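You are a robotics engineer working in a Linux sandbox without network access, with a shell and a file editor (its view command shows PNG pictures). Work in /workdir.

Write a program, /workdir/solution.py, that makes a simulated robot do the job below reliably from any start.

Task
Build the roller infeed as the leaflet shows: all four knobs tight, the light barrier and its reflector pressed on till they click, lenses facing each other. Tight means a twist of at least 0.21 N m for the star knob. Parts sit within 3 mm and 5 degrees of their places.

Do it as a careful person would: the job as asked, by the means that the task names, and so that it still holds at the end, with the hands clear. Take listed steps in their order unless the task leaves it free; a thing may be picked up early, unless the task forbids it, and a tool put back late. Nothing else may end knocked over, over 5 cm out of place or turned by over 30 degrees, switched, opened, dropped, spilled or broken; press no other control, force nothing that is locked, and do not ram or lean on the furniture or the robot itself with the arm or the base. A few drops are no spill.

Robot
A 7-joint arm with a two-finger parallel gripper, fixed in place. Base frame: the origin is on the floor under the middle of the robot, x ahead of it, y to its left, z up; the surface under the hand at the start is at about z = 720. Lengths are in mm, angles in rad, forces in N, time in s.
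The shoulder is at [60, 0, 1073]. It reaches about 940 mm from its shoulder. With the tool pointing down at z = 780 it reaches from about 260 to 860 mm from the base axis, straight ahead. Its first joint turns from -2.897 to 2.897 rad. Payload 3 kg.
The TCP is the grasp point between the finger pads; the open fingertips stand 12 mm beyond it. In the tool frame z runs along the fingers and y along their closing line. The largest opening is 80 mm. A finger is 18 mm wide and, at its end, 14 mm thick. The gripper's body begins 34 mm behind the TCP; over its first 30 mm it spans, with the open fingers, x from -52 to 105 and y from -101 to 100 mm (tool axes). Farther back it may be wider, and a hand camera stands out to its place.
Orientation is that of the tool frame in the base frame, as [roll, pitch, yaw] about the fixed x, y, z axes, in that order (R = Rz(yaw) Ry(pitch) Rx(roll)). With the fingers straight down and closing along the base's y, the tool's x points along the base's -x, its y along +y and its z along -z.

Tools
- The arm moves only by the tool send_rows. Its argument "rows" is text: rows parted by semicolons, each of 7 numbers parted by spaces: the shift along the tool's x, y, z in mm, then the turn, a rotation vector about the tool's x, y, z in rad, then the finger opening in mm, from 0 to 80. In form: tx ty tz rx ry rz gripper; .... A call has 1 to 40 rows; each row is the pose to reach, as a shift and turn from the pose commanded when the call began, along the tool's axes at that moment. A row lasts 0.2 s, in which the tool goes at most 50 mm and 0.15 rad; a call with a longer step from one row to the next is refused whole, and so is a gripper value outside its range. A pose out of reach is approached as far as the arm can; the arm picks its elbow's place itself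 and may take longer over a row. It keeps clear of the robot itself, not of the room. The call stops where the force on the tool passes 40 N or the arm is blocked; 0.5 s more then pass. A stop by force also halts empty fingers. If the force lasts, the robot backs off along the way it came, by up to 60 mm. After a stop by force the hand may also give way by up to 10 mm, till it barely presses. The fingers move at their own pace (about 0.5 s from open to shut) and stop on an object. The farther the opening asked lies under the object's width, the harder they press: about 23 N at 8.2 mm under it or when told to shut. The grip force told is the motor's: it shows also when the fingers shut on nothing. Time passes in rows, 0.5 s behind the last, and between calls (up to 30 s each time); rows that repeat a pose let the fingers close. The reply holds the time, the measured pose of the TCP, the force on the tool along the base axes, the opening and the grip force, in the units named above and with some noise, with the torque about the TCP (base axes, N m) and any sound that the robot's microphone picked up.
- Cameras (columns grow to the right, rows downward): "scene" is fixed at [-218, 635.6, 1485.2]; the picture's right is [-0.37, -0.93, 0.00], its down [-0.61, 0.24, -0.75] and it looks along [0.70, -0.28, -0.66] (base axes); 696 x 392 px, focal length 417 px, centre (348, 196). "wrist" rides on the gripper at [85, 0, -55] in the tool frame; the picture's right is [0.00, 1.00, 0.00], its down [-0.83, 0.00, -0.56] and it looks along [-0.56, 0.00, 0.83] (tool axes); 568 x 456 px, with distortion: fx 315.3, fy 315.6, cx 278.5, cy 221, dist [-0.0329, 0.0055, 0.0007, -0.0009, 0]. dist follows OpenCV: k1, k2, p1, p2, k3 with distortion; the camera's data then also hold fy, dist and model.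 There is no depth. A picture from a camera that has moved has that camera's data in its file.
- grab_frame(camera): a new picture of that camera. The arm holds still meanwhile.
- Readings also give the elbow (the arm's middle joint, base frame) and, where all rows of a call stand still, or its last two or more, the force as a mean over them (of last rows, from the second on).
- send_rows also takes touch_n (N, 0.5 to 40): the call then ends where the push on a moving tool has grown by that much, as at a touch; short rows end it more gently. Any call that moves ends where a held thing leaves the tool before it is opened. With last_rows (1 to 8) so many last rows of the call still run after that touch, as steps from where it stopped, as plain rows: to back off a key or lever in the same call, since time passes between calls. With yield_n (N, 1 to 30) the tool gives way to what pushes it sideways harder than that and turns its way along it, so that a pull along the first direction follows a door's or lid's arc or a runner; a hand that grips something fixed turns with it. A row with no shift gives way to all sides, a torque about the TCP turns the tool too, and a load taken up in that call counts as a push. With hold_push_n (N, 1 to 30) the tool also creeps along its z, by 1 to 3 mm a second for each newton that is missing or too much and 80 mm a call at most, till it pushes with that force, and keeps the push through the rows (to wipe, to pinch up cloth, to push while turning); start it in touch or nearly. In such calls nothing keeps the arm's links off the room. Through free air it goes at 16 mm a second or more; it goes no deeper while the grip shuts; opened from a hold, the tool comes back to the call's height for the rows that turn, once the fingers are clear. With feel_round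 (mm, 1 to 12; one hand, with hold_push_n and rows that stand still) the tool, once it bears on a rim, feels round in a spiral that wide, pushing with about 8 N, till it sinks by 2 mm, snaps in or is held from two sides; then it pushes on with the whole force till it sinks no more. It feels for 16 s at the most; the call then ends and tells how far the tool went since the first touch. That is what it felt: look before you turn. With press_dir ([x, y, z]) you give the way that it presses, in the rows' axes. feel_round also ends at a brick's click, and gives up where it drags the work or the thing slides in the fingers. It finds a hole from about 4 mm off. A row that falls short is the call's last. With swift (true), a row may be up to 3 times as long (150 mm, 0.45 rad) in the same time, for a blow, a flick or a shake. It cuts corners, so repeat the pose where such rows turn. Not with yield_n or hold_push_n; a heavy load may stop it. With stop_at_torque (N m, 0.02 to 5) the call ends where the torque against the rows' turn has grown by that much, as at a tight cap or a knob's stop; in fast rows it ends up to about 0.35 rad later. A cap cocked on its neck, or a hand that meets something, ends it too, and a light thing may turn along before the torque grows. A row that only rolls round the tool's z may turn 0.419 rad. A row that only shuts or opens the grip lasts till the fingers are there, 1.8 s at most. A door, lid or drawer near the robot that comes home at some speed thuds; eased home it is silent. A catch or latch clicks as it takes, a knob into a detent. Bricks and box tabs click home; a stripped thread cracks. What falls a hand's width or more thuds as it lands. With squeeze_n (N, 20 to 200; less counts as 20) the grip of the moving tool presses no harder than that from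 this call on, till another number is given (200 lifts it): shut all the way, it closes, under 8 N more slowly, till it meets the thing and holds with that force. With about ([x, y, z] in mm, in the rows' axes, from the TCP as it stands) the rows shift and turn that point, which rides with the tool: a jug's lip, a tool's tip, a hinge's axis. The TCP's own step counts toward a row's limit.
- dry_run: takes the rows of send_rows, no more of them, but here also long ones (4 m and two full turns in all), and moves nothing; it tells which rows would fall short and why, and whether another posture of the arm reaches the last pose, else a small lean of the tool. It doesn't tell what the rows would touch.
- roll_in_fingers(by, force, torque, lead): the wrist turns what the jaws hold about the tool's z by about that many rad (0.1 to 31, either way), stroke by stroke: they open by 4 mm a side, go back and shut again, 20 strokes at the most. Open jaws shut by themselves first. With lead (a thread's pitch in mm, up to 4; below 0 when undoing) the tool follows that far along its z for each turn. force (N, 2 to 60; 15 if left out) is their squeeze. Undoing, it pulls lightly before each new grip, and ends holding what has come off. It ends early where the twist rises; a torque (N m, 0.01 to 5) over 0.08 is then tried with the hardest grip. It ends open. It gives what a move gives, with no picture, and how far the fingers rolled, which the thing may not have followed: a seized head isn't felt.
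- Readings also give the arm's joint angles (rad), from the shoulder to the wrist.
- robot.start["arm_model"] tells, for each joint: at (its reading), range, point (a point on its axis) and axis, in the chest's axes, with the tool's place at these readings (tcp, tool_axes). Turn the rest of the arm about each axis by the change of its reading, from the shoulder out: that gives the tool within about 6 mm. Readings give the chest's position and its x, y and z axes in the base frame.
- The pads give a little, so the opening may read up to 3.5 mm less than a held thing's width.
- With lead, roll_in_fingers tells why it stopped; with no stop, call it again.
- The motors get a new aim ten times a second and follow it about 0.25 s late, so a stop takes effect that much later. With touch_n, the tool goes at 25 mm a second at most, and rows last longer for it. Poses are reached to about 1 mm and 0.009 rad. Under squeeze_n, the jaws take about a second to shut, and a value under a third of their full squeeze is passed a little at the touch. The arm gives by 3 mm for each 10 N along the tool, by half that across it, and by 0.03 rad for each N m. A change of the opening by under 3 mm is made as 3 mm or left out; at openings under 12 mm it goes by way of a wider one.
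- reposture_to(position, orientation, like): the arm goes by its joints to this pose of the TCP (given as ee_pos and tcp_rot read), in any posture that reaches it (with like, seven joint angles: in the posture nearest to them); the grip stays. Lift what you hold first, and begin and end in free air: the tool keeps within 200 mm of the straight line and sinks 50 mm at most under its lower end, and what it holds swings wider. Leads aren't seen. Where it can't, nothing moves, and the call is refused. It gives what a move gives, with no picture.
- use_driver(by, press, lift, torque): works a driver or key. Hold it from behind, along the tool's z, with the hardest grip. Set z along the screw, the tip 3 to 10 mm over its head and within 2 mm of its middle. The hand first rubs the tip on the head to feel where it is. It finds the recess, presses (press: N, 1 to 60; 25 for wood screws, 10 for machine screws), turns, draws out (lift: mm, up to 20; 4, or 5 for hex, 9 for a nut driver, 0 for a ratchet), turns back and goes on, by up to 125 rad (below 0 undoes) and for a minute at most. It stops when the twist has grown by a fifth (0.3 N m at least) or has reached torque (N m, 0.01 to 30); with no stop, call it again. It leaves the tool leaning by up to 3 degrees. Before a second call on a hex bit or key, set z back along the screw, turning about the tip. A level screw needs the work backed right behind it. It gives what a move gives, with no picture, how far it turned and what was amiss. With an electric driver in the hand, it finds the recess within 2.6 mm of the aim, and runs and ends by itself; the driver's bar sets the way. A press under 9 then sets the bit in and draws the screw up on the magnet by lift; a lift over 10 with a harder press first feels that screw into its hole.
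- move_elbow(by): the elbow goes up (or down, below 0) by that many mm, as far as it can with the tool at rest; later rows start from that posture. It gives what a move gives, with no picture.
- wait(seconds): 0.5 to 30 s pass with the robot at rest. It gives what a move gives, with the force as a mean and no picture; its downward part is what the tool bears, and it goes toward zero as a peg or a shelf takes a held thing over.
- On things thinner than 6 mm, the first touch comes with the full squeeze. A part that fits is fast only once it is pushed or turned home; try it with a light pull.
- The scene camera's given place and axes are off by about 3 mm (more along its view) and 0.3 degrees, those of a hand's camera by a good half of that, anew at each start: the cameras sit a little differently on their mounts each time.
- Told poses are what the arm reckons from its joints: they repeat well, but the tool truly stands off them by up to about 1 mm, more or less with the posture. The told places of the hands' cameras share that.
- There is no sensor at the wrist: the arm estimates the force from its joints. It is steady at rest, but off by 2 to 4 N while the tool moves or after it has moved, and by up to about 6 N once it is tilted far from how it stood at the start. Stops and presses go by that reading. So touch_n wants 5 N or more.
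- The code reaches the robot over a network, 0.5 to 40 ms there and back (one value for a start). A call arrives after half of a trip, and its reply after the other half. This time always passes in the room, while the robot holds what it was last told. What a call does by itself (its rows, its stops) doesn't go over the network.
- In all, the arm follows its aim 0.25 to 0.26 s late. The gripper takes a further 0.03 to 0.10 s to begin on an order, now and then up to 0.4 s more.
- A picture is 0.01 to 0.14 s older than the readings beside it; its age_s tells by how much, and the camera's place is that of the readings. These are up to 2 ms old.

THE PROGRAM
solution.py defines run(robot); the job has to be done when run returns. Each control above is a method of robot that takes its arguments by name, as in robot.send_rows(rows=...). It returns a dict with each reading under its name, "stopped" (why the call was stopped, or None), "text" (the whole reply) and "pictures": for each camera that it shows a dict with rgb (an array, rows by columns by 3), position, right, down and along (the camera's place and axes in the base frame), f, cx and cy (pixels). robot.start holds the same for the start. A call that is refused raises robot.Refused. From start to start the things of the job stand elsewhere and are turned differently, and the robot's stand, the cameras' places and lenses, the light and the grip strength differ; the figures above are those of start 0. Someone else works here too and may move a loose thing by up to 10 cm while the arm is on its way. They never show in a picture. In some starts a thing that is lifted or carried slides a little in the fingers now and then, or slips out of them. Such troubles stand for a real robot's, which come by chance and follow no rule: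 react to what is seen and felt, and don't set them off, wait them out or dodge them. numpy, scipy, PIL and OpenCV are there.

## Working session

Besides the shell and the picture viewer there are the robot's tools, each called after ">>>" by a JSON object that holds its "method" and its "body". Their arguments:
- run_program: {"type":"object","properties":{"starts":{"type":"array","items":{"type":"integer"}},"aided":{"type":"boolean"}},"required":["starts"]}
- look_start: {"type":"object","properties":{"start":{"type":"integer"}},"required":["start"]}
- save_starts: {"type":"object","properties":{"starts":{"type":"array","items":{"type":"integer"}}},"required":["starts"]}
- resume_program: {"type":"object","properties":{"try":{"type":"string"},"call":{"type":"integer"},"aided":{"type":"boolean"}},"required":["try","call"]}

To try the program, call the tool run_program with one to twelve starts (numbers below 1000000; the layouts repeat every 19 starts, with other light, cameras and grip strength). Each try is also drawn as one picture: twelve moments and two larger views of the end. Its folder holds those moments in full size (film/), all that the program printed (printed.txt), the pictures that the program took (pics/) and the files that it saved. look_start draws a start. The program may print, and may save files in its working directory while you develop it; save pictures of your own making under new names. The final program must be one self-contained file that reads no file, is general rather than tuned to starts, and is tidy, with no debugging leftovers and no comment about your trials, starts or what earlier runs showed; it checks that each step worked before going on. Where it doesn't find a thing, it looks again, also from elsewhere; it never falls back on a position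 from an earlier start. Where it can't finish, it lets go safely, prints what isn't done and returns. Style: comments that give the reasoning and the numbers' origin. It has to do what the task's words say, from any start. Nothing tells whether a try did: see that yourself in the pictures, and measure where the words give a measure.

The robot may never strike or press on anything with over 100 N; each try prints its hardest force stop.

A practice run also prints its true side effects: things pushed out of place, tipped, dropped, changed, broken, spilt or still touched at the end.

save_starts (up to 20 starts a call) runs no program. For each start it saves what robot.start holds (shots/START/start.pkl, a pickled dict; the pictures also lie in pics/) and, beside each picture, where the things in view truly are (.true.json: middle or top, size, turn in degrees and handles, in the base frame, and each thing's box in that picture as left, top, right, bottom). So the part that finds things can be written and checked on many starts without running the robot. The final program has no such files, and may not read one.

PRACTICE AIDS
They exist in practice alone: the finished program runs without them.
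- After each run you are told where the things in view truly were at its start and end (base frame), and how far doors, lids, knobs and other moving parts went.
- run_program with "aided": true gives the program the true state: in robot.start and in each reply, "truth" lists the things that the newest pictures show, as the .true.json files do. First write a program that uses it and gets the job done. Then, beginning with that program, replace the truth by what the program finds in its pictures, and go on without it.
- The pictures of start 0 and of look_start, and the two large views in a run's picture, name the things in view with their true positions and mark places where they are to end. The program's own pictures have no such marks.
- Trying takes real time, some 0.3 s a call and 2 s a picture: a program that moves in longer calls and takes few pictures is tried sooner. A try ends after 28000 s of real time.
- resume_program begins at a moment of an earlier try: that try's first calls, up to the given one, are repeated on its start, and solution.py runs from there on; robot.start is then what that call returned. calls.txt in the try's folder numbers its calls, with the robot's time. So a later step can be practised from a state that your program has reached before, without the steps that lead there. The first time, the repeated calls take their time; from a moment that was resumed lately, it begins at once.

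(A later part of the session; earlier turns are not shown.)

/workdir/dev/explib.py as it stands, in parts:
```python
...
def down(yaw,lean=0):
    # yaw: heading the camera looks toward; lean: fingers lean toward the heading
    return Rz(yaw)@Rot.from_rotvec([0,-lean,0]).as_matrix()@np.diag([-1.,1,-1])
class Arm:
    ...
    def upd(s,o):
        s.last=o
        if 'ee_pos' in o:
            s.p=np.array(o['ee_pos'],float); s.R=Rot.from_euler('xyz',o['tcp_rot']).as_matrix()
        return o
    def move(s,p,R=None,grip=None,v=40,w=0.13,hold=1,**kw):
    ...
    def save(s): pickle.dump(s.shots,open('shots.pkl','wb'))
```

View /workdir/v/a.png

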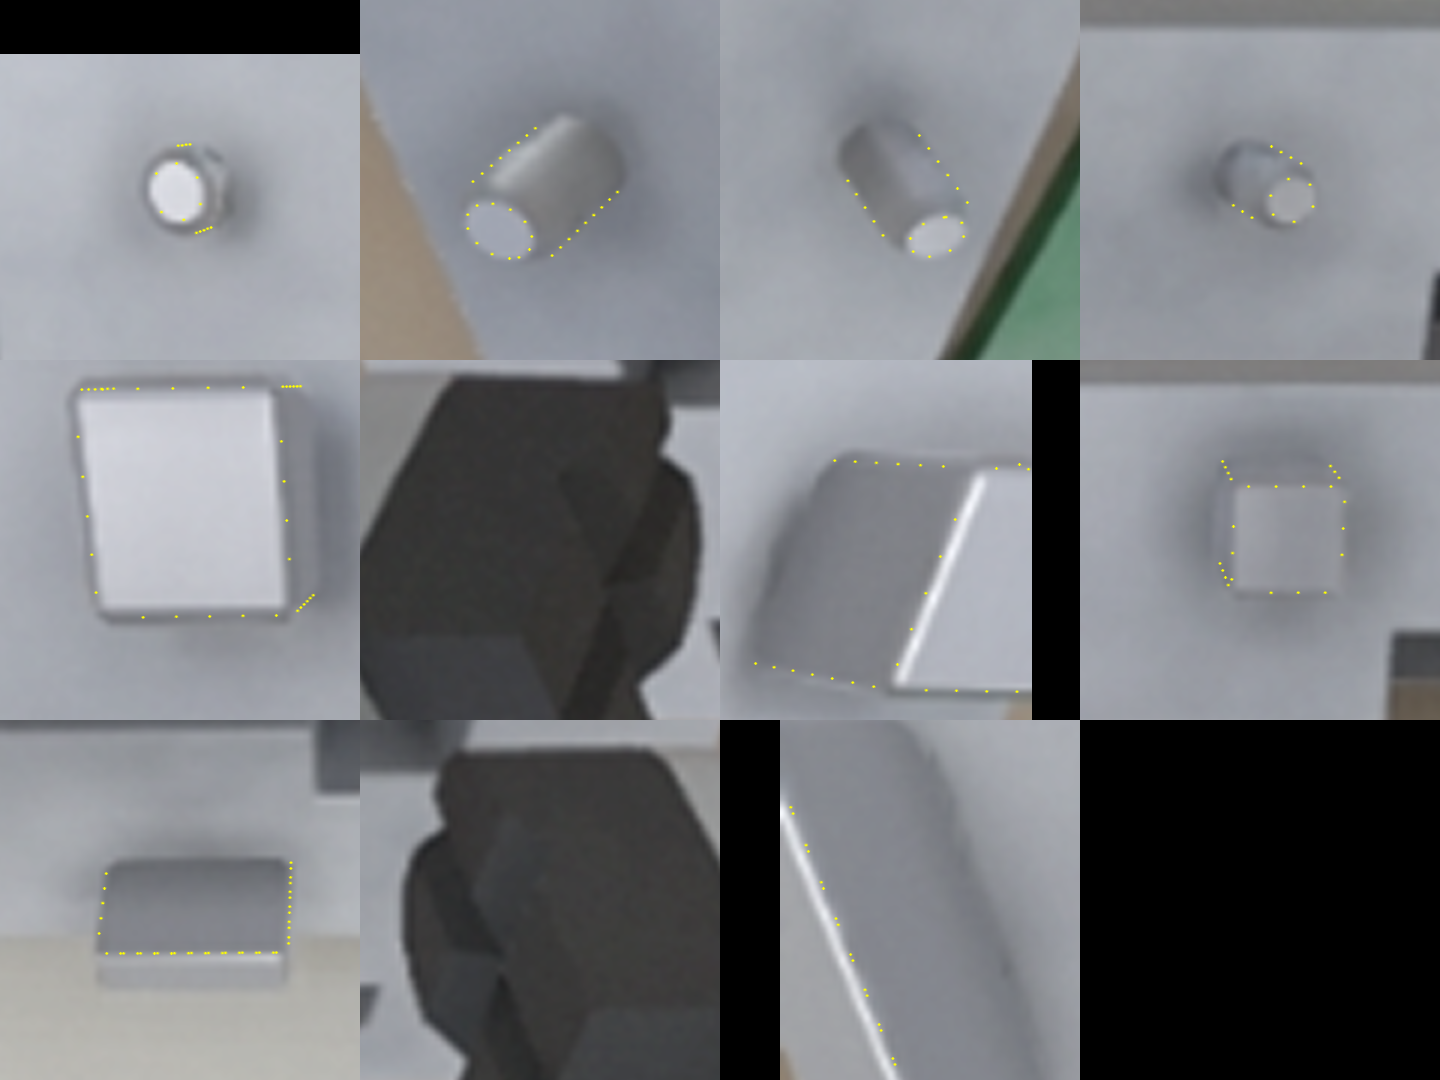

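View /workdir/v/b.png

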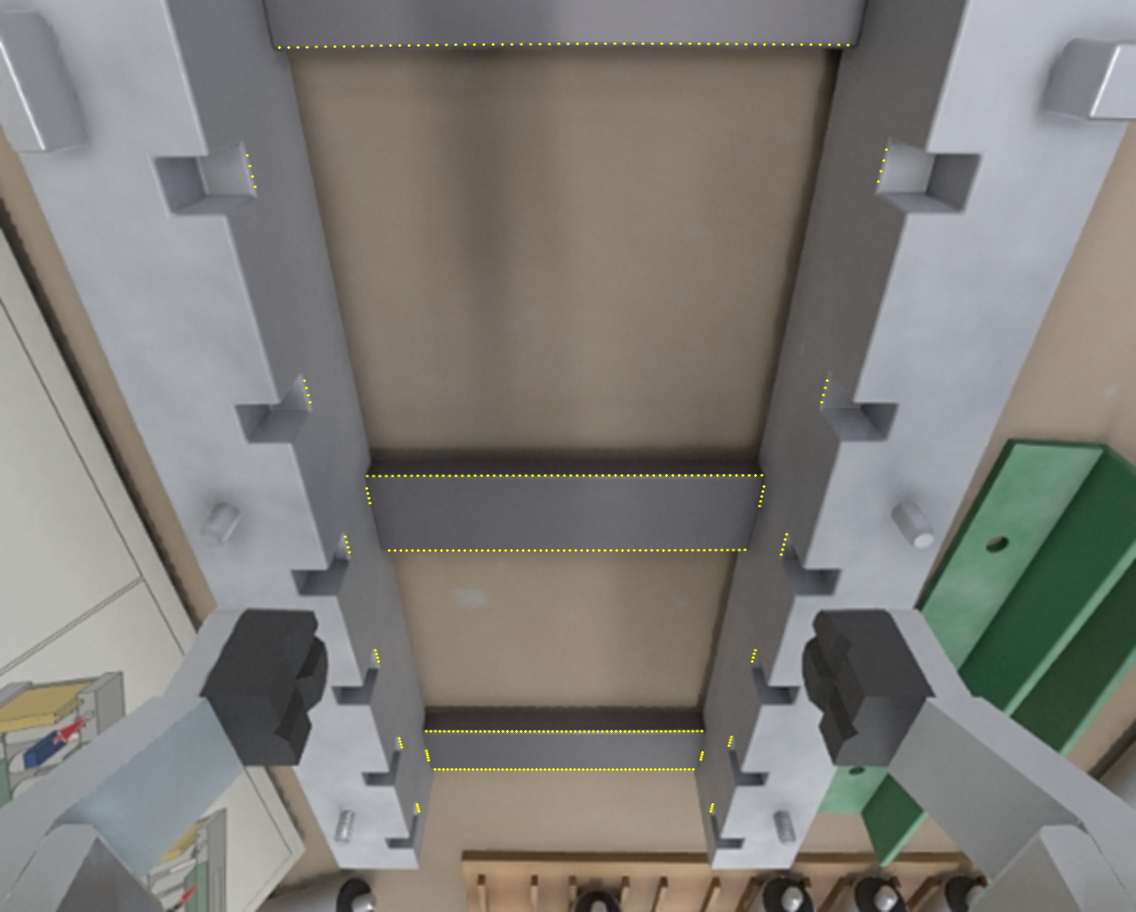

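```bash
cd /workdir; cat > dev/e5.py <<'EOF'
def run(robot):
    a=Arm(robot)
    np.set_printoptions(suppress=True,linewidth=200)
    def rep(tag,p,R): print(tag,(a.p-p).round(1),(Rot.from_matrix(a.R@R.T).as_rotvec()*1000).round(0),a.last['force'])
    def raw(d,n=1,hold=1,**kw):
        d=a.R.T@np.array(d,float)
        rows=[np.r_[d*k/n,0,0,0,80] for k in range(1,n+1)]; rows+=[rows[-1]]*hold
        a.upd(robot.send_rows(rows=';'.join(' '.join('%.4f'%x for x in r) for r in rows),**kw))
    for p,h in (([574,394,900],0.8),([450,300,900],-0.8)):
        p=np.array(p,float); R=down(h)
        a.move(p,R); rep('far',p,R)
        for k in range(2): raw([0,0,0]); rep('zero',p,R)
        for k in range(4): a.move(p,R); rep('corr',p,R)
        for k in range(5): raw([0,0,-3]); p[2]-=3; rep('down3',p,R)
        for k in range(2): a.move(p,R); rep('corr',p,R)
        for k in range(2): raw([0,0,-15],5); p[2]-=15; rep('down15',p,R)
        for k in range(4): raw([0.3,0,0]); p[0]+=0.3; rep('x.3',p,R)
        for k in range(4): raw([-0.3,0,0]); p[0]-=0.3; rep('x-.3',p,R)
        raw([0,0,-15],5,touch_n=8); p[2]-=15; rep('down15t',p,R)
        raw([0,0,15],5); p[2]+=15; rep('up15',p,R)
EOF
cat dev/explib.py dev/e5.py > solution.py
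```

```text
(no output)
```

>>> {"method": "run_program", "body": {"starts": [0], "aided": true}}

```text
start 0: the program ran to its end; ended at 58 s after 52 calls; force stops 0; side effects: none; picture: runs/007_start0/film.png
truly, at the start (base frame, mm): roller frame middle [574.0, 394.0, 748.0], turned -45.0 degrees; roller middle [194.0, 463.0, 741.0], turned 44.0 degrees; roller middle [230.0, 498.0, 741.0], turned 44.0 degrees; roller middle [266.0, 533.0, 741.0], turned 44.0 degrees; roller middle [273.0, 319.0, 735.0], turned -135.0 degrees; roller middle [325.0, 616.0, 741.0], turned 44.0 degrees; roller middle [466.0, 727.0, 735.0], turned -12.0 degrees; guide rail middle [410.0, 357.0, 734.0], turned -49.0 degrees; guide rail middle [376.0, 304.0, 734.0], turned 138.0 degrees; end stop middle [878.0, 148.0, 753.0], turned 66.0 degrees; star knob middle [722.0, 63.0, 735.0], turned -27.0 degrees; star knob middle [784.0, 254.0, 735.0], turned 107.0 degrees; star knob middle [574.0, 104.0, 735.0], turned -34.0 degrees; star knob middle [735.0, 212.0, 735.0], turned 115.0 degrees; light barrier middle [638.0, 135.0, 730.0], turned -55.0 degrees; reflector middle [668.0, 11.0, 728.0], turned -136.0 degrees
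truly, at the end (base frame, mm): roller frame middle [574.0, 394.0, 748.0], turned -45.0 degrees; roller middle [194.0, 463.0, 741.0], turned 44.0 degrees; roller middle [230.0, 498.0, 741.0], turned 44.0 degrees; roller middle [266.0, 533.0, 741.0], turned 44.0 degrees; roller middle [273.0, 319.0, 735.0], turned -135.0 degrees; roller middle [325.0, 616.0, 741.0], turned 44.0 degrees; roller middle [466.0, 727.0, 735.0], turned -12.0 degrees; guide rail middle [410.0, 357.0, 734.0], turned -49.0 degrees; guide rail middle [376.0, 304.0, 734.0], turned 138.0 degrees; end stop middle [878.0, 148.0, 753.0], turned 66.0 degrees; star knob middle [722.0, 63.0, 735.0], turned -27.0 degrees; star knob middle [784.0, 254.0, 735.0], turned 107.0 degrees; star knob middle [574.0, 104.0, 735.0], turned -34.0 degrees; star knob middle [735.0, 212.0, 735.0], turned 115.0 degrees; light barrier middle [638.0, 135.0, 730.0], turned -55.0 degrees; reflector middle [668.0, 11.0, 728.0], turned -136.0 degrees
3, 0.8]
corr [ 0.2 -0.1  0.1] [-2. -6. -0.] [-1.4, 1.4, 0.5]
corr [ 0.1  0.1 -0.6] [-4.  2. -0.] [-0.5, 0.2, 0.8]
corr [ 0.1 -0.1  0.4] [-4.  2. -0.] [-0.4, 1.2, 0.7]
down3 [0.1 0.  0.1] [-4.  2. -0.] [-1.0, 0.0, 1.0]
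down3 [0.3 0.1 0.3] [-4.  2. -0.] [-2.0, 0.8, 0.6]
down3 [0.3 0.1 0.5] [-4.  2. -0.] [-1.9, -0.8, -0.1]
down3 [0.1 0.4 0.3] [-4.  2. -0.] [-1.8, 0.2, 0.4]
down3 [ 0.3  0.2 -0.1] [-4.  2. -0.] [-0.4, -0.9, 0.1]
corr [0.3 0.1 0. ] [ 5. -2. -0.] [-0.7, -0.1, 0.9]
corr [-1.2 -0.4  0.3] [ 5. -2. -0.] [-0.4, 0.0, 0.3]
down15 [-0.9 -0.7  0.9] [ 5. -2. -0.] [-1.4, 0.8, 1.1]
down15 [-0.7 -0.4  0.7] [ 5. -2. -0.] [-1.6, 0.7, 1.6]
x.3 [-1.  -0.3  0.7] [ 5. -2. -0.] [-1.5, 0.8, 1.5]
x.3 [-1.3 -0.3  0.7] [ 5. -2. -0.] [-1.5, 0.8, 1.5]
x.3 [-0.4 -0.8  0.7] [ 5. -2. -0.] [-1.6, 0.2, 1.0]
x.3 [-0.7 -0.8  0.7] [ 5. -2. -0.] [-1.4, 0.3, 0.9]
x-.3 [-0.4 -0.8  0.7] [ 5. -2. -0.] [-1.5, 0.2, 0.9]
x-.3 [-0.1 -0.8  0.7] [ 5. -2. -0.] [-1.7, 0.2, 1.0]
x-.3 [-0.9 -0.3  0.5] [ 5. -2. -0.] [-1.5, 0.4, -0.1]
x-.3 [-0.6 -0.3  0.5] [ 5. -2. -0.] [-1.4, 0.5, -0.1]
down15t [-0.5 -0.3  0.4] [ 5. -2. -0.] [-1.6, 1.3, 0.7]
up15 [-0.6 -0.7  0.2] [ 5. -2. -0.] [-1.6, 1.3, 0.2]
far [0.5 0.4 0.6] [-7.  3.  0.] [0.1, 0.5, 0.2]
zero [0.6 0.4 0.4] [-7.  3.  2.] [0.1, 0.6, 0.1]
zero [0.6 0.4 0.5] [-7.  3.  2.] [0.2, 0.5, 0.0]
corr [ 0.  -0.6  0.6] [3. 0. 2.] [-1.0, 0.7, 1.1]
corr [-0.6  0.7 -0.4] [-0.  0.  2.] [-0.9, -0.8, 0.8]
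corr [-0.2 -0.7  0.6] [ 3.  0. -7.] [-1.1, -0.1, 0.0]
corr [ 0.4  0.4 -0.5] [2. 1. 2.] [-0.3, -0.3, -0.1]
down3 [0.4 0.5 0.1] [3. 0. 2.] [-0.8, -0.9, 0.0]
down3 [ 0.7  0.3 -0.6] [2. 1. 2.] [-1.7, -0.1, 1.2]
down3 [ 0.5  0.4 -0.5] [2. 1. 2.] [-1.5, 0.0, 0.3]
down3 [ 0.4  0.5 -0.7] [2. 1. 2.] [-0.7, 0.8, 0.2]
down3 [ 0.5  0.5 -0.5] [3. 0. 2.] [-1.1, 1.5, -0.7]
corr [ 0.2 -0.5  0.6] [-8.  3.  2.] [-1.5, 0.2, -0.4]
corr [ 0.1 -0.5 -0.5] [ 1. -1.  2.] [-1.5, 0.1, -1.4]
down15 [-0.2  0.2 -0.4] [1. 2. 2.] [-1.3, 1.0, 0.5]
down15 [-0.2  0.3 -0.5] [1. 2. 2.] [-1.7, 1.7, 0.7]
x.3 [-0.5  0.3 -0.4] [3. 0. 2.] [-1.8, 1.6, 0.7]
x.3 [-0.8  0.3 -0.4] [1. 2. 2.] [-1.7, 1.7, 0.7]
x.3 [-0.1  0.2 -0.5] [1. 2. 2.] [-2.5, 1.3, 0.5]
x.3 [-0.4  0.2 -0.5] [1. 2. 2.] [-2.5, 1.3, 0.5]
x-.3 [-0.1  0.2 -0.5] [1. 2. 2.] [-2.6, 1.2, 0.4]
x-.3 [ 0.2  0.2 -0.5] [1. 2. 2.] [-2.5, 1.2, 0.5]
x-.3 [-0.6  0.6 -0.4] [-0.  0.  2.] [-1.4, 0.8, 0.8]
x-.3 [-0.2  0.6 -0.4] [1. 2. 2.] [-1.3, 0.9, 0.7]
down15t [ 0.   0.6 -0.3] [1. 2. 2.] [-2.5, 1.0, 0.6]
up15 [-0.2  0.6 -0.7] [1. 2. 2.] [-1.3, -0.1, -0.2]
```

```bash
cd /workdir; head -30 runs/007_start0/printed.txt
```

```text
far [-1.1  0.2 -0.7] [ 3.  3. -0.] [-1.7, 0.8, 0.4]
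zero [-1.2  0.2  0.1] [ 3.  3. -0.] [-1.3, 0.4, 0.6]
zero [-1.2  0.2  0. ] [ 3.  3. -0.] [-1.3, 0.6, 0.4]
corr [ 0.3 -0.2  0.2] [ 3.  3. -0.] [-1.5, 0.3, 0.8]
corr [ 0.2 -0.1  0.1] [-2. -6. -0.] [-1.4, 1.4, 0.5]
corr [ 0.1  0.1 -0.6] [-4.  2. -0.] [-0.5, 0.2, 0.8]
corr [ 0.1 -0.1  0.4] [-4.  2. -0.] [-0.4, 1.2, 0.7]
down3 [0.1 0.  0.1] [-4.  2. -0.] [-1.0, 0.0, 1.0]
down3 [0.3 0.1 0.3] [-4.  2. -0.] [-2.0, 0.8, 0.6]
down3 [0.3 0.1 0.5] [-4.  2. -0.] [-1.9, -0.8, -0.1]
down3 [0.1 0.4 0.3] [-4.  2. -0.] [-1.8, 0.2, 0.4]
down3 [ 0.3  0.2 -0.1] [-4.  2. -0.] [-0.4, -0.9, 0.1]
corr [0.3 0.1 0. ] [ 5. -2. -0.] [-0.7, -0.1, 0.9]
corr [-1.2 -0.4  0.3] [ 5. -2. -0.] [-0.4, 0.0, 0.3]
down15 [-0.9 -0.7  0.9] [ 5. -2. -0.] [-1.4, 0.8, 1.1]
down15 [-0.7 -0.4  0.7] [ 5. -2. -0.] [-1.6, 0.7, 1.6]
x.3 [-1.  -0.3  0.7] [ 5. -2. -0.] [-1.5, 0.8, 1.5]
x.3 [-1.3 -0.3  0.7] [ 5. -2. -0.] [-1.5, 0.8, 1.5]
x.3 [-0.4 -0.8  0.7] [ 5. -2. -0.] [-1.6, 0.2, 1.0]
x.3 [-0.7 -0.8  0.7] [ 5. -2. -0.] [-1.4, 0.3, 0.9]
x-.3 [-0.4 -0.8  0.7] [ 5. -2. -0.] [-1.5, 0.2, 0.9]
x-.3 [-0.1 -0.8  0.7] [ 5. -2. -0.] [-1.7, 0.2, 1.0]
x-.3 [-0.9 -0.3  0.5] [ 5. -2. -0.] [-1.5, 0.4, -0.1]
x-.3 [-0.6 -0.3  0.5] [ 5. -2. -0.] [-1.4, 0.5, -0.1]
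down15t [-0.5 -0.3  0.4] [ 5. -2. -0.] [-1.6, 1.3, 0.7]
up15 [-0.6 -0.7  0.2] [ 5. -2. -0.] [-1.6, 1.3, 0.2]
far [0.5 0.4 0.6] [-7.  3.  0.] [0.1, 0.5, 0.2]
zero [0.6 0.4 0.4] [-7.  3.  2.] [0.1, 0.6, 0.1]
zero [0.6 0.4 0.5] [-7.  3.  2.] [0.2, 0.5, 0.0]
corr [ 0.  -0.6  0.6] [3. 0. 2.] [-1.0, 0.7, 1.1]
```

```bash
cd /workdir; cat > dev/e5.py <<'EOF'
def run(robot):
    a=Arm(robot); L=[]
    def raw(d,w):
        r=np.r_[a.R.T@np.array(d,float),a.R.T@np.array(w,float),80]
        a.upd(robot.send_rows(rows=';'.join([' '.join('%.5f'%x for x in r)]*2)))
    p=np.array([574,394,900.]); R=down(0.8,0.0)
    a.move(p,R)
    for ax in range(6):
        c=0
        for s in [1]*16+[-1]*16:
            e=np.zeros(6); e[ax]=s*(0.25 if ax<3 else 0.002); c+=e[ax]
            raw(e[:3],e[3:]); L.append((ax,c,*(a.p-p),*Rot.from_matrix(a.R@R.T).as_rotvec(),*a.last['joint angles']))
    np.save('L.npy',np.array(L))
EOF
cat dev/explib.py dev/e5.py > solution.py
```

```text
(no output)
```

>>> {"method": "run_program", "body": {"starts": [0], "aided": true}}

```text
start 0: the program ran to its end; ended at 179 s after 193 calls; force stops 0; side effects: none; picture: runs/008_start0/film.png
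truly, at the start (base frame, mm): roller frame middle [574.0, 394.0, 748.0], turned -45.0 degrees; roller middle [194.0, 463.0, 741.0], turned 44.0 degrees; roller middle [230.0, 498.0, 741.0], turned 44.0 degrees; roller middle [266.0, 533.0, 741.0], turned 44.0 degrees; roller middle [273.0, 319.0, 735.0], turned -135.0 degrees; roller middle [325.0, 616.0, 741.0], turned 44.0 degrees; roller middle [466.0, 727.0, 735.0], turned -12.0 degrees; guide rail middle [410.0, 357.0, 734.0], turned -49.0 degrees; guide rail middle [376.0, 304.0, 734.0], turned 138.0 degrees; end stop middle [878.0, 148.0, 753.0], turned 66.0 degrees; star knob middle [722.0, 63.0, 735.0], turned -27.0 degrees; star knob middle [784.0, 254.0, 735.0], turned 107.0 degrees; star knob middle [574.0, 104.0, 735.0], turned -34.0 degrees; star knob middle [735.0, 212.0, 735.0], turned 115.0 degrees; light barrier middle [638.0, 135.0, 730.0], turned -55.0 degrees; reflector middle [668.0, 11.0, 728.0], turned -136.0 degrees
truly, at the end (base frame, mm): roller frame middle [574.0, 394.0, 748.0], turned -45.0 degrees; roller middle [194.0, 463.0, 741.0], turned 44.0 degrees; roller middle [230.0, 498.0, 741.0], turned 44.0 degrees; roller middle [266.0, 533.0, 741.0], turned 44.0 degrees; roller middle [273.0, 319.0, 735.0], turned -135.0 degrees; roller middle [325.0, 616.0, 741.0], turned 44.0 degrees; roller middle [466.0, 727.0, 735.0], turned -12.0 degrees; guide rail middle [410.0, 357.0, 734.0], turned -49.0 degrees; guide rail middle [376.0, 304.0, 734.0], turned 138.0 degrees; end stop middle [878.0, 148.0, 753.0], turned 66.0 degrees; star knob middle [722.0, 63.0, 735.0], turned -27.0 degrees; star knob middle [784.0, 254.0, 735.0], turned 107.0 degrees; star knob middle [574.0, 104.0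, 735.0], turned -34.0 degrees; star knob middle [735.0, 212.0, 735.0], turned 115.0 degrees; light barrier middle [638.0, 135.0, 730.0], turned -55.0 degrees; reflector middle [668.0, 11.0, 728.0], turned -136.0 degrees
```

```bash
cd /workdir; python3 - <<'EOF'
import numpy as np
np.set_printoptions(suppress=True,linewidth=250)
L=np.load('runs/008_start0/L.npy')
for ax in range(6):
    M=L[L[:,0]==ax]; k=1 if ax<3 else 1000
    print('axis',ax); last=None
    for m in M:
        v=np.r_[m[2:5],m[5:8]*1000]
        if last is None or np.abs(v-last)[:3].max()>0.25 or np.abs(v-last)[3:].max()>1.5: print('  ',round(m[1]*k,2),v.round(1),(m[8:]*1000-L[0,8:]*1000).round())
        last=v
EOF
```

```text
axis 0
   0.25 [-0.4 -0.1  0.4 -0.3  2.5  0.6] [0. 0. 0. 0. 0. 0. 0.]
   1.0 [ 0.9  0.5  0.4 -0.3  2.5  2.6] [ 0.  3.  0. -7.  0.  4. -1.]
   2.0 [ 1.9  0.2  0.4 -0.3  2.5  0.6] [-2.  5.  0. -9.  0.  4. -1.]
   2.25 [ 1.9  0.2  0.5 -0.3  2.5  2.6] [-2.  5.  0. -9.  0.  4. -1.]
   3.0 [ 2.8 -0.3  0.3 -0.3  2.5  1.6] [ -2.   7.   0. -11.   0.   5.  -3.]
   3.5 [ 2.8  0.8  0.2 -0.3  2.5  2.6] [  0.   9.   0. -16.  -2.   7.  -3.]
   3.75 [ 4.1  0.3  0.3 -0.3  2.5  1.6] [ -2.  10.   0. -18.   0.   7.  -3.]
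   3.25 [ 3.   0.8  0.4 -0.3  2.5  2.6] [  0.   9.   0. -14.  -2.   5.  -3.]
   2.75 [ 2.7  0.3  0.2 -0.3  2.5  1.6] [ -2.   7.   0. -13.   0.   5.  -3.]
   2.25 [ 1.7  0.9  0.3 -0.3  2.5  2.6] [  0.   5.   0. -11.  -2.   4.  -1.]
   1.25 [ 1.2  0.3  0.  -0.3  2.5  2.6] [ 0.  3.  0. -6.  0.  2. -1.]
   0.75 [ 0.2  0.7  0.  -0.3  2.5  2.6] [ 0.  2.  0. -4. -2.  0.  0.]
axis 1
   0.25 [ 0.2  0.7  0.  -0.3  2.5  2.6] [ 0.  2.  0. -4.  0.  0.  0.]
   0.5 [-0.9  1.1  0.  -0.3  2.5  2.6] [ 2.  2.  2. -2. -2.  0.  2.]
   1.25 [-0.4  2.  -0.2 -0.3  2.5  2.6] [ 2.  3.  2. -6. -2.  2.  2.]
   2.25 [ 0.   2.8  0.  -0.3  2.5  2.6] [ 4.  5.  2. -9. -2.  4.  4.]
   3.0 [-1.   3.2  0.1 -0.3  2.5  2.6] [ 4.  3.  2. -7. -2.  2.  6.]
   3.25 [-0.5  4.2 -0.1 -0.3  2.5  2.6] [  5.   7.   2. -11.  -2.   4.   6.]
   2.75 [-1.1  3.3  0.1 -0.3  2.5  1.6] [ 4.  3.  2. -7. -2.  2.  6.]
   2.25 [-0.1  2.7  0.   0.4  3.3  0.6] [ 4.  5.  2. -9. -2.  4.  4.]
   2.0 [-0.1  2.8  0.1 -0.3  2.5  2.6] [ 4.  5.  2. -9. -2.  4.  4.]
   1.75 [-0.5  2.   0.  -0.3  2.5  0.6] [ 2.  3.  2. -6. -2.  2.  2.]
   1.5 [-0.5  2.1  0.  -0.3  2.5  2.6] [ 2.  3.  2. -6. -2.  2.  4.]
   0.75 [-0.7  1.1  0.  -0.3  2.5  1.6] [ 0.  2.  2. -2. -2.  0.  2.]
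   0.25 [-0.8  1.1  0.  -0.3  2.5  0.6] [ 0.  2.  2. -2. -2.  0.  2.]
   0.0 [-0.6  0.6  0.  -0.3  2.5  2.6] [0. 0. 2. 0. 0. 0. 2.]
axis 2
   0.25 [-0.6  0.6 -0.2 -0.3  2.5  2.6] [0. 0. 2. 0. 0. 0. 2.]
   0.75 [-0.7  0.6  0.8 -0.3  2.5  2.6] [ 0. -2.  2.  0.  0.  2.  0.]
   2.0 [-0.7  0.4  1.8 -0.3  2.5  2.6] [ 0. -4.  2.  0.  0.  4.  0.]
   3.25 [-0.7  0.5  2.9 -0.3  2.5  2.6] [ 0. -5.  2. -2.  0.  5.  0.]
   2.75 [-0.7  0.8  1.6 -0.3  2.5  2.6] [ 0. -2.  2.  0.  0.  4.  0.]
   1.5 [-0.8  0.4  0.8 -0.3  2.5  2.6] [ 0. -2.  2.  0.  0.  2.  0.]
   0.25 [-0.7  0.4 -0.4 -0.3  2.5  2.6] [ 0.  0.  2.  0. -2.  0.  2.]
axis 3
   2.0 [-0.8  0.4 -0.3 -0.3  2.5  2.6] [ 0.  0.  2.  0. -2.  0.  2.]
   6.0 [-0.8  0.3 -0.4  7.5  0.5  2.6] [ -3.  -4.   3.   7.   3. -12.  -3.]
   16.0 [-0.9  0.2 -0.4 16.  -3.6  1.7] [ -7.  -5.   5.  15.   7. -24.  -7.]
   22.0 [-0.7  0.2 -0.4 20.1  5.   1.7] [-12.  -4.   9.  10.  15. -17. -14.]
   24.0 [-1.1 -0.1 -0.7 25.1  2.9  2.7] [-14.  -5.  12.  17.  19. -28. -17.]
   26.0 [-0.8  0.1 -0.4 26.6  1.5  1.8] [-16.  -7.  12.  17.  19. -30. -17.]
   20.0 [-0.8  0.2 -0.4 18.8  3.5  1.7] [-12.  -4.   9.  10.  15. -17. -14.]
   12.0 [-0.6  0.  -0.3 12.4  2.7  0.6] [ -7.  -4.   5.   8.   8. -16.  -7.]
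   4.0 [-0.5  0.  -0.3  3.9  4.   0.6] [-3.  0.  3.  1.  3. -3. -3.]
axis 4
   2.0 [-0.5  0.  -0.3  3.9  4.   0.6] [-3.  0.  3.  1.  3. -3. -3.]
   10.0 [-0.5  0.1 -0.3 -5.3  7.4  0.6] [ 0.  3.  2. -6. -2.  9.  0.]
   12.0 [-0.4  0.1 -0.3 -1.2 16.   0.5] [ -5.   5.   5. -11.   7.  16.  -7.]
   22.0 [-0.3  0.  -0.3  1.5 24.5  1.4] [ -9.   7.   9. -14.  15.  21. -14.]
   32.0 [-0.5  0.   0.  -2.2 30.8  2.4] [-10.  10.   9. -21.  17.  33. -15.]
   24.0 [-0.6  0.1  0.  -4.2 23.   2.5] [ -5.   9.   5. -18.   8.  28.  -8.]
   16.0 [-0.5  0.1 -0.2 -1.2 16.   1.5] [ -5.   5.   5. -11.   7.  16.  -7.]
   8.0 [-0.6  0.1 -0.2 -5.4  7.4  1.6] [ 0.  3.  2. -6. -2.  9.  0.]
   0.0 [-0.4  0.2 -0.3 -1.1  0.3  1.6] [ 0.  0.  0.  0. -4. -2.  4.]
axis 5
   2.0 [-0.4  0.1 -0.4 -1.1  0.3  1.6] [ 0.  0.  0.  0. -4. -2.  4.]
   8.0 [-0.4  0.1 -0.4 -1.2  1.7  9.6] [-2.  0.  2.  0. -4. -2. -5.]
   16.0 [-0.4  0.1 -0.4 -1.7  1.1 18.6] [ -3.   0.   3.   0.  -6.  -2. -14.]
   26.0 [-0.4  0.1 -0.3 -1.   1.8 27.6] [ -3.   0.   5.   0.  -7.  -2. -21.]
   22.0 [-0.4  0.1 -0.4 -1.   1.8 18.6] [ -3.   0.   3.   0.  -6.  -2. -14.]
   12.0 [-0.4  0.2 -0.3 -1.9  1.   9.6] [-2.  0.  2.  0. -6. -2. -5.]
   2.0 [-0.4  0.2 -0.3 -0.4  1.   0.6] [ 0.  0.  0.  0. -4. -2.  4.]
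```

```bash
cd /workdir && ls -R src dev | head -50 && cat src/10_head.py src/20_shapes.py
```

```text
dev:
dims.py
e1.py
e2.py
e3.py
e4.py
e5.py
explib.py
geo.py
lib.py
mont.py
t1.py
t2.py
t3.py
t4.py
t5.py

src:
10_head.py
20_shapes.py
30_vision.py
import itertools

import cv2
import numpy as np
from scipy.spatial.transform import Rotation

# ---------------------------------------------------------------------------
# Poses: 4 x 4 matrices, lengths in mm.
# ---------------------------------------------------------------------------

X, Y, Z = np.eye(3)
TABLE = 720.0  # height of the bench top, from the task


def unit(v):
    v = np.asarray(v, float)
    return v / np.maximum(np.linalg.norm(v, axis=-1, keepdims=True), 1e-9)


def pose(place=(0, 0, 0), axes=np.eye(3)):
    T = np.eye(4)
    T[:3, :3], T[:3, 3] = axes, place
    return T


def shift(x=0.0, y=0.0, z=0.0):
    return pose((x, y, z))


def turn(vector):
    return pose(axes=Rotation.from_rotvec(np.asarray(vector, float)).as_matrix())


def turn_of(T):
    return Rotation.from_matrix(T[:3, :3]).as_rotvec()


def inverse(T):
    return pose(-T[:3, :3].T @ T[:3, 3], T[:3, :3].T)


def apply(T, points):
    return np.asarray(points, float) @ T[:3, :3].T + T[:3, 3]


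def nudge(six):
    """The small move given by a shift and a rotation vector."""
    return shift(*six[:3]) @ turn(six[3:])


def six_of(T):
    return np.r_[T[:3, 3], turn_of(T)]


def turned_about(T, point, vector):
    """T after a turn about a point, both given in the base frame."""
    return shift(*point) @ turn(vector) @ shift(*-np.asarray(point)) @ T


def bearing(v):
    return float(np.arctan2(v[1], v[0]))


def wrap(angle):
    return (angle + np.pi) % (2 * np.pi) - np.pi


def angle_between(a, b):
    return float(np.arccos(np.clip(unit(a) @ unit(b), -1, 1)))


def cross2(a, b):
    return a[..., 0] * b[..., 1] - a[..., 1] * b[..., 0]


# ---------------------------------------------------------------------------
# Shapes. Every part is a few prisms, which give its edges, outline and bulk.
# ---------------------------------------------------------------------------

ALONG = {"z": np.eye(4),                         # outline in (x, y)
         "x": pose(axes=np.c_[Y, Z, X]),         # outline in (y, z)
         "y": pose(axes=np.c_[Z, X, Y])}         # outline in (z, x)


class Prism:
    """An outline drawn out from lo to hi along one of the part's axes.

    `edges` names those worth fitting: the "lo" rim, the "hi" rim and the "side" edges.
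    A prism that isn't `solid` (a hole's rim, a printed ring) hides nothing.
    """

    def __init__(self, outline, lo, hi, along="z", edges="lo hi side", solid=True):
        xy = np.asarray(outline, float)
        if cross2(xy, np.roll(xy, -1, 0)).sum() < 0:
            xy = xy[::-1]
        self.xy, self.run = xy, np.roll(xy, -1, 0) - xy
        self.lo, self.hi, self.solid, self.T = lo, hi, solid, ALONG[along]
        count, axes = len(xy), self.T[:3, :3]
        self.low, self.high = (np.c_[xy, np.full(count, h)] @ axes.T for h in (lo, hi))
        side = unit(np.c_[self.run[:, 1], -self.run[:, 0], np.zeros(count)]) @ axes.T
        up, before = np.tile(axes[:, 2], (count, 1)), np.roll(side, 1, 0)
        # Facets that meet at under 45 degrees stand for a curve: they show only as its outline.
        sharp = (side * before).sum(1) < 0.7
        always = np.ones(count, bool)
        kinds = {"lo": (self.low, np.roll(self.low, -1, 0), side, -up, always),
                 "hi": (self.high, np.roll(self.high, -1, 0), side, up, always),
                 "side": (self.low, self.high, side, before, sharp)}
        self.edges = [kinds[name] for name in edges.split()]

    def covers(self, xy):
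        """Whether points lie within the outline (by counting crossings)."""
        rise = xy[:, None, 1] - self.xy[:, 1]
        share = rise / np.where(self.run[:, 1] == 0, 1e-12, self.run[:, 1])
        spans = (rise < 0) != (rise < self.run[:, 1])
        return (spans & (xy[:, None, 0] < self.xy[:, 0] + share * self.run[:, 0])).sum(1) % 2 == 1

    def hides(self, points, eye):
        """Whether the prism stands between the points and the eye."""
        p, d = points @ self.T[:3, :3], (eye - points) @ self.T[:3, :3]
        to = self.xy - p[:, None, :2]
        slant = cross2(d[:, None, :2], self.run) + 1e-12
        t, share = cross2(to, self.run) / slant, cross2(to, d[:, None, :2]) / slant
        height = p[:, None, 2] + t * d[:, None, 2]
        hit = ((t > 0) & (t < 1) & (share >= 0) & (share <= 1)
               & (height > self.lo) & (height < self.hi)).any(1)
        for cap in (self.lo, self.hi):
            t = (cap - p[:, 2]) / (d[:, 2] + 1e-12)
            hit |= (t > 0) & (t < 1) & self.covers(p[:, :2] + t[:, None] * d[:, :2])
        return hit

    def distance(self, points):
        """Distance from the prism's surface, below zero inside."""
        p = points @ self.T[:3, :3]
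        to = p[:, None, :2] - self.xy
        share = np.clip((to * self.run).sum(2) / (self.run ** 2).sum(1), 0, 1)
        across = np.linalg.norm(to - share[..., None] * self.run, axis=2).min(1)
        across = np.where(self.covers(p[:, :2]), -across, across)
        along = np.maximum(self.lo - p[:, 2], p[:, 2] - self.hi)
        outside = np.hypot(np.maximum(across, 0), np.maximum(along, 0))
        return outside + np.minimum(np.maximum(across, along), 0)

    def faces(self):
        walls = np.stack([self.low, np.roll(self.low, -1, 0), np.roll(self.high, -1, 0), self.high], 1)
        return [self.low, self.high, *walls]


def rectangle(a0, a1, b0, b1):
    return [(a0, b0), (a1, b0), (a1, b1), (a0, b1)]


def circle(radius, a=0.0, b=0.0, facets=36):
    angle = np.arange(facets) * 2 * np.pi / facets
    return np.c_[a + radius * np.cos(angle), b + radius * np.sin(angle)]


def box(x0, x1, y0, y1, z0, z1, **options):
    return Prism(rectangle(x0, x1, y0, y1), z0, z1, **options)


class Shape:
    """A part's prisms and the name of its colour (see View.shade)."""

    def __init__(self, colour, *prisms):
        self.colour, self.prisms = colour, prisms
        self.solids = [p for p in prisms if p.solid]
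        self.corners = np.vstack([np.r_[p.low, p.high] for p in self.solids])
        self.middle = (self.corners.min(0) + self.corners.max(0)) / 2
        self.radius = np.linalg.norm(self.corners - self.middle, axis=1).max()
        groups = [group for p in prisms for group in p.edges]
        self.edges = [np.concatenate(column) for column in zip(*groups)]

    def hides(self, points, eye):
        hit = np.zeros(len(points), bool)
        ray = unit(eye - points)
        near = np.linalg.norm(np.cross(self.middle - points, ray), axis=1) < self.radius
        for prism in self.solids if near.any() else ():
            hit[near] |= prism.hides(points[near], eye)
        return hit

    def distance(self, points):
        return np.min([p.distance(points) for p in self.solids], axis=0)

    def edge_points(self, eye, step):
        """Points on the edges that the eye sees, with each edge's direction and outward side."""
        a, b, one, other, sharp = self.edges
        sees_one, sees_other = (((eye - a) * n).sum(1) > 0 for n in (one, other))
        keep = (sees_one != sees_other) | (sees_one & sharp)
        a, run, out = a[keep], (b - a)[keep], unit(one + other)[keep]
        # Even spacing along all the edges, end to end.
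        length = np.linalg.norm(run, axis=1)
        ends = np.cumsum(length)
        at = np.arange(step / 2, ends[-1], step) if len(ends) else np.zeros(0)
        k = np.searchsorted(ends, at)
        back = ends[k] - at
        points = a[k] + run[k] * (1 - back / length[k])[:, None]
        # Corners are rounded in the pictures: stay off the ends of straight edges.
        margin = np.where(length[k] > 5, np.minimum(step / 2, length[k] / 4), 0)
        good = (back >= margin) & (length[k] - back >= margin)
        good &= ~self.hides(points + 0.15 * out[k], eye)
        return points[good], unit(run[k])[good], out[k][good]
```

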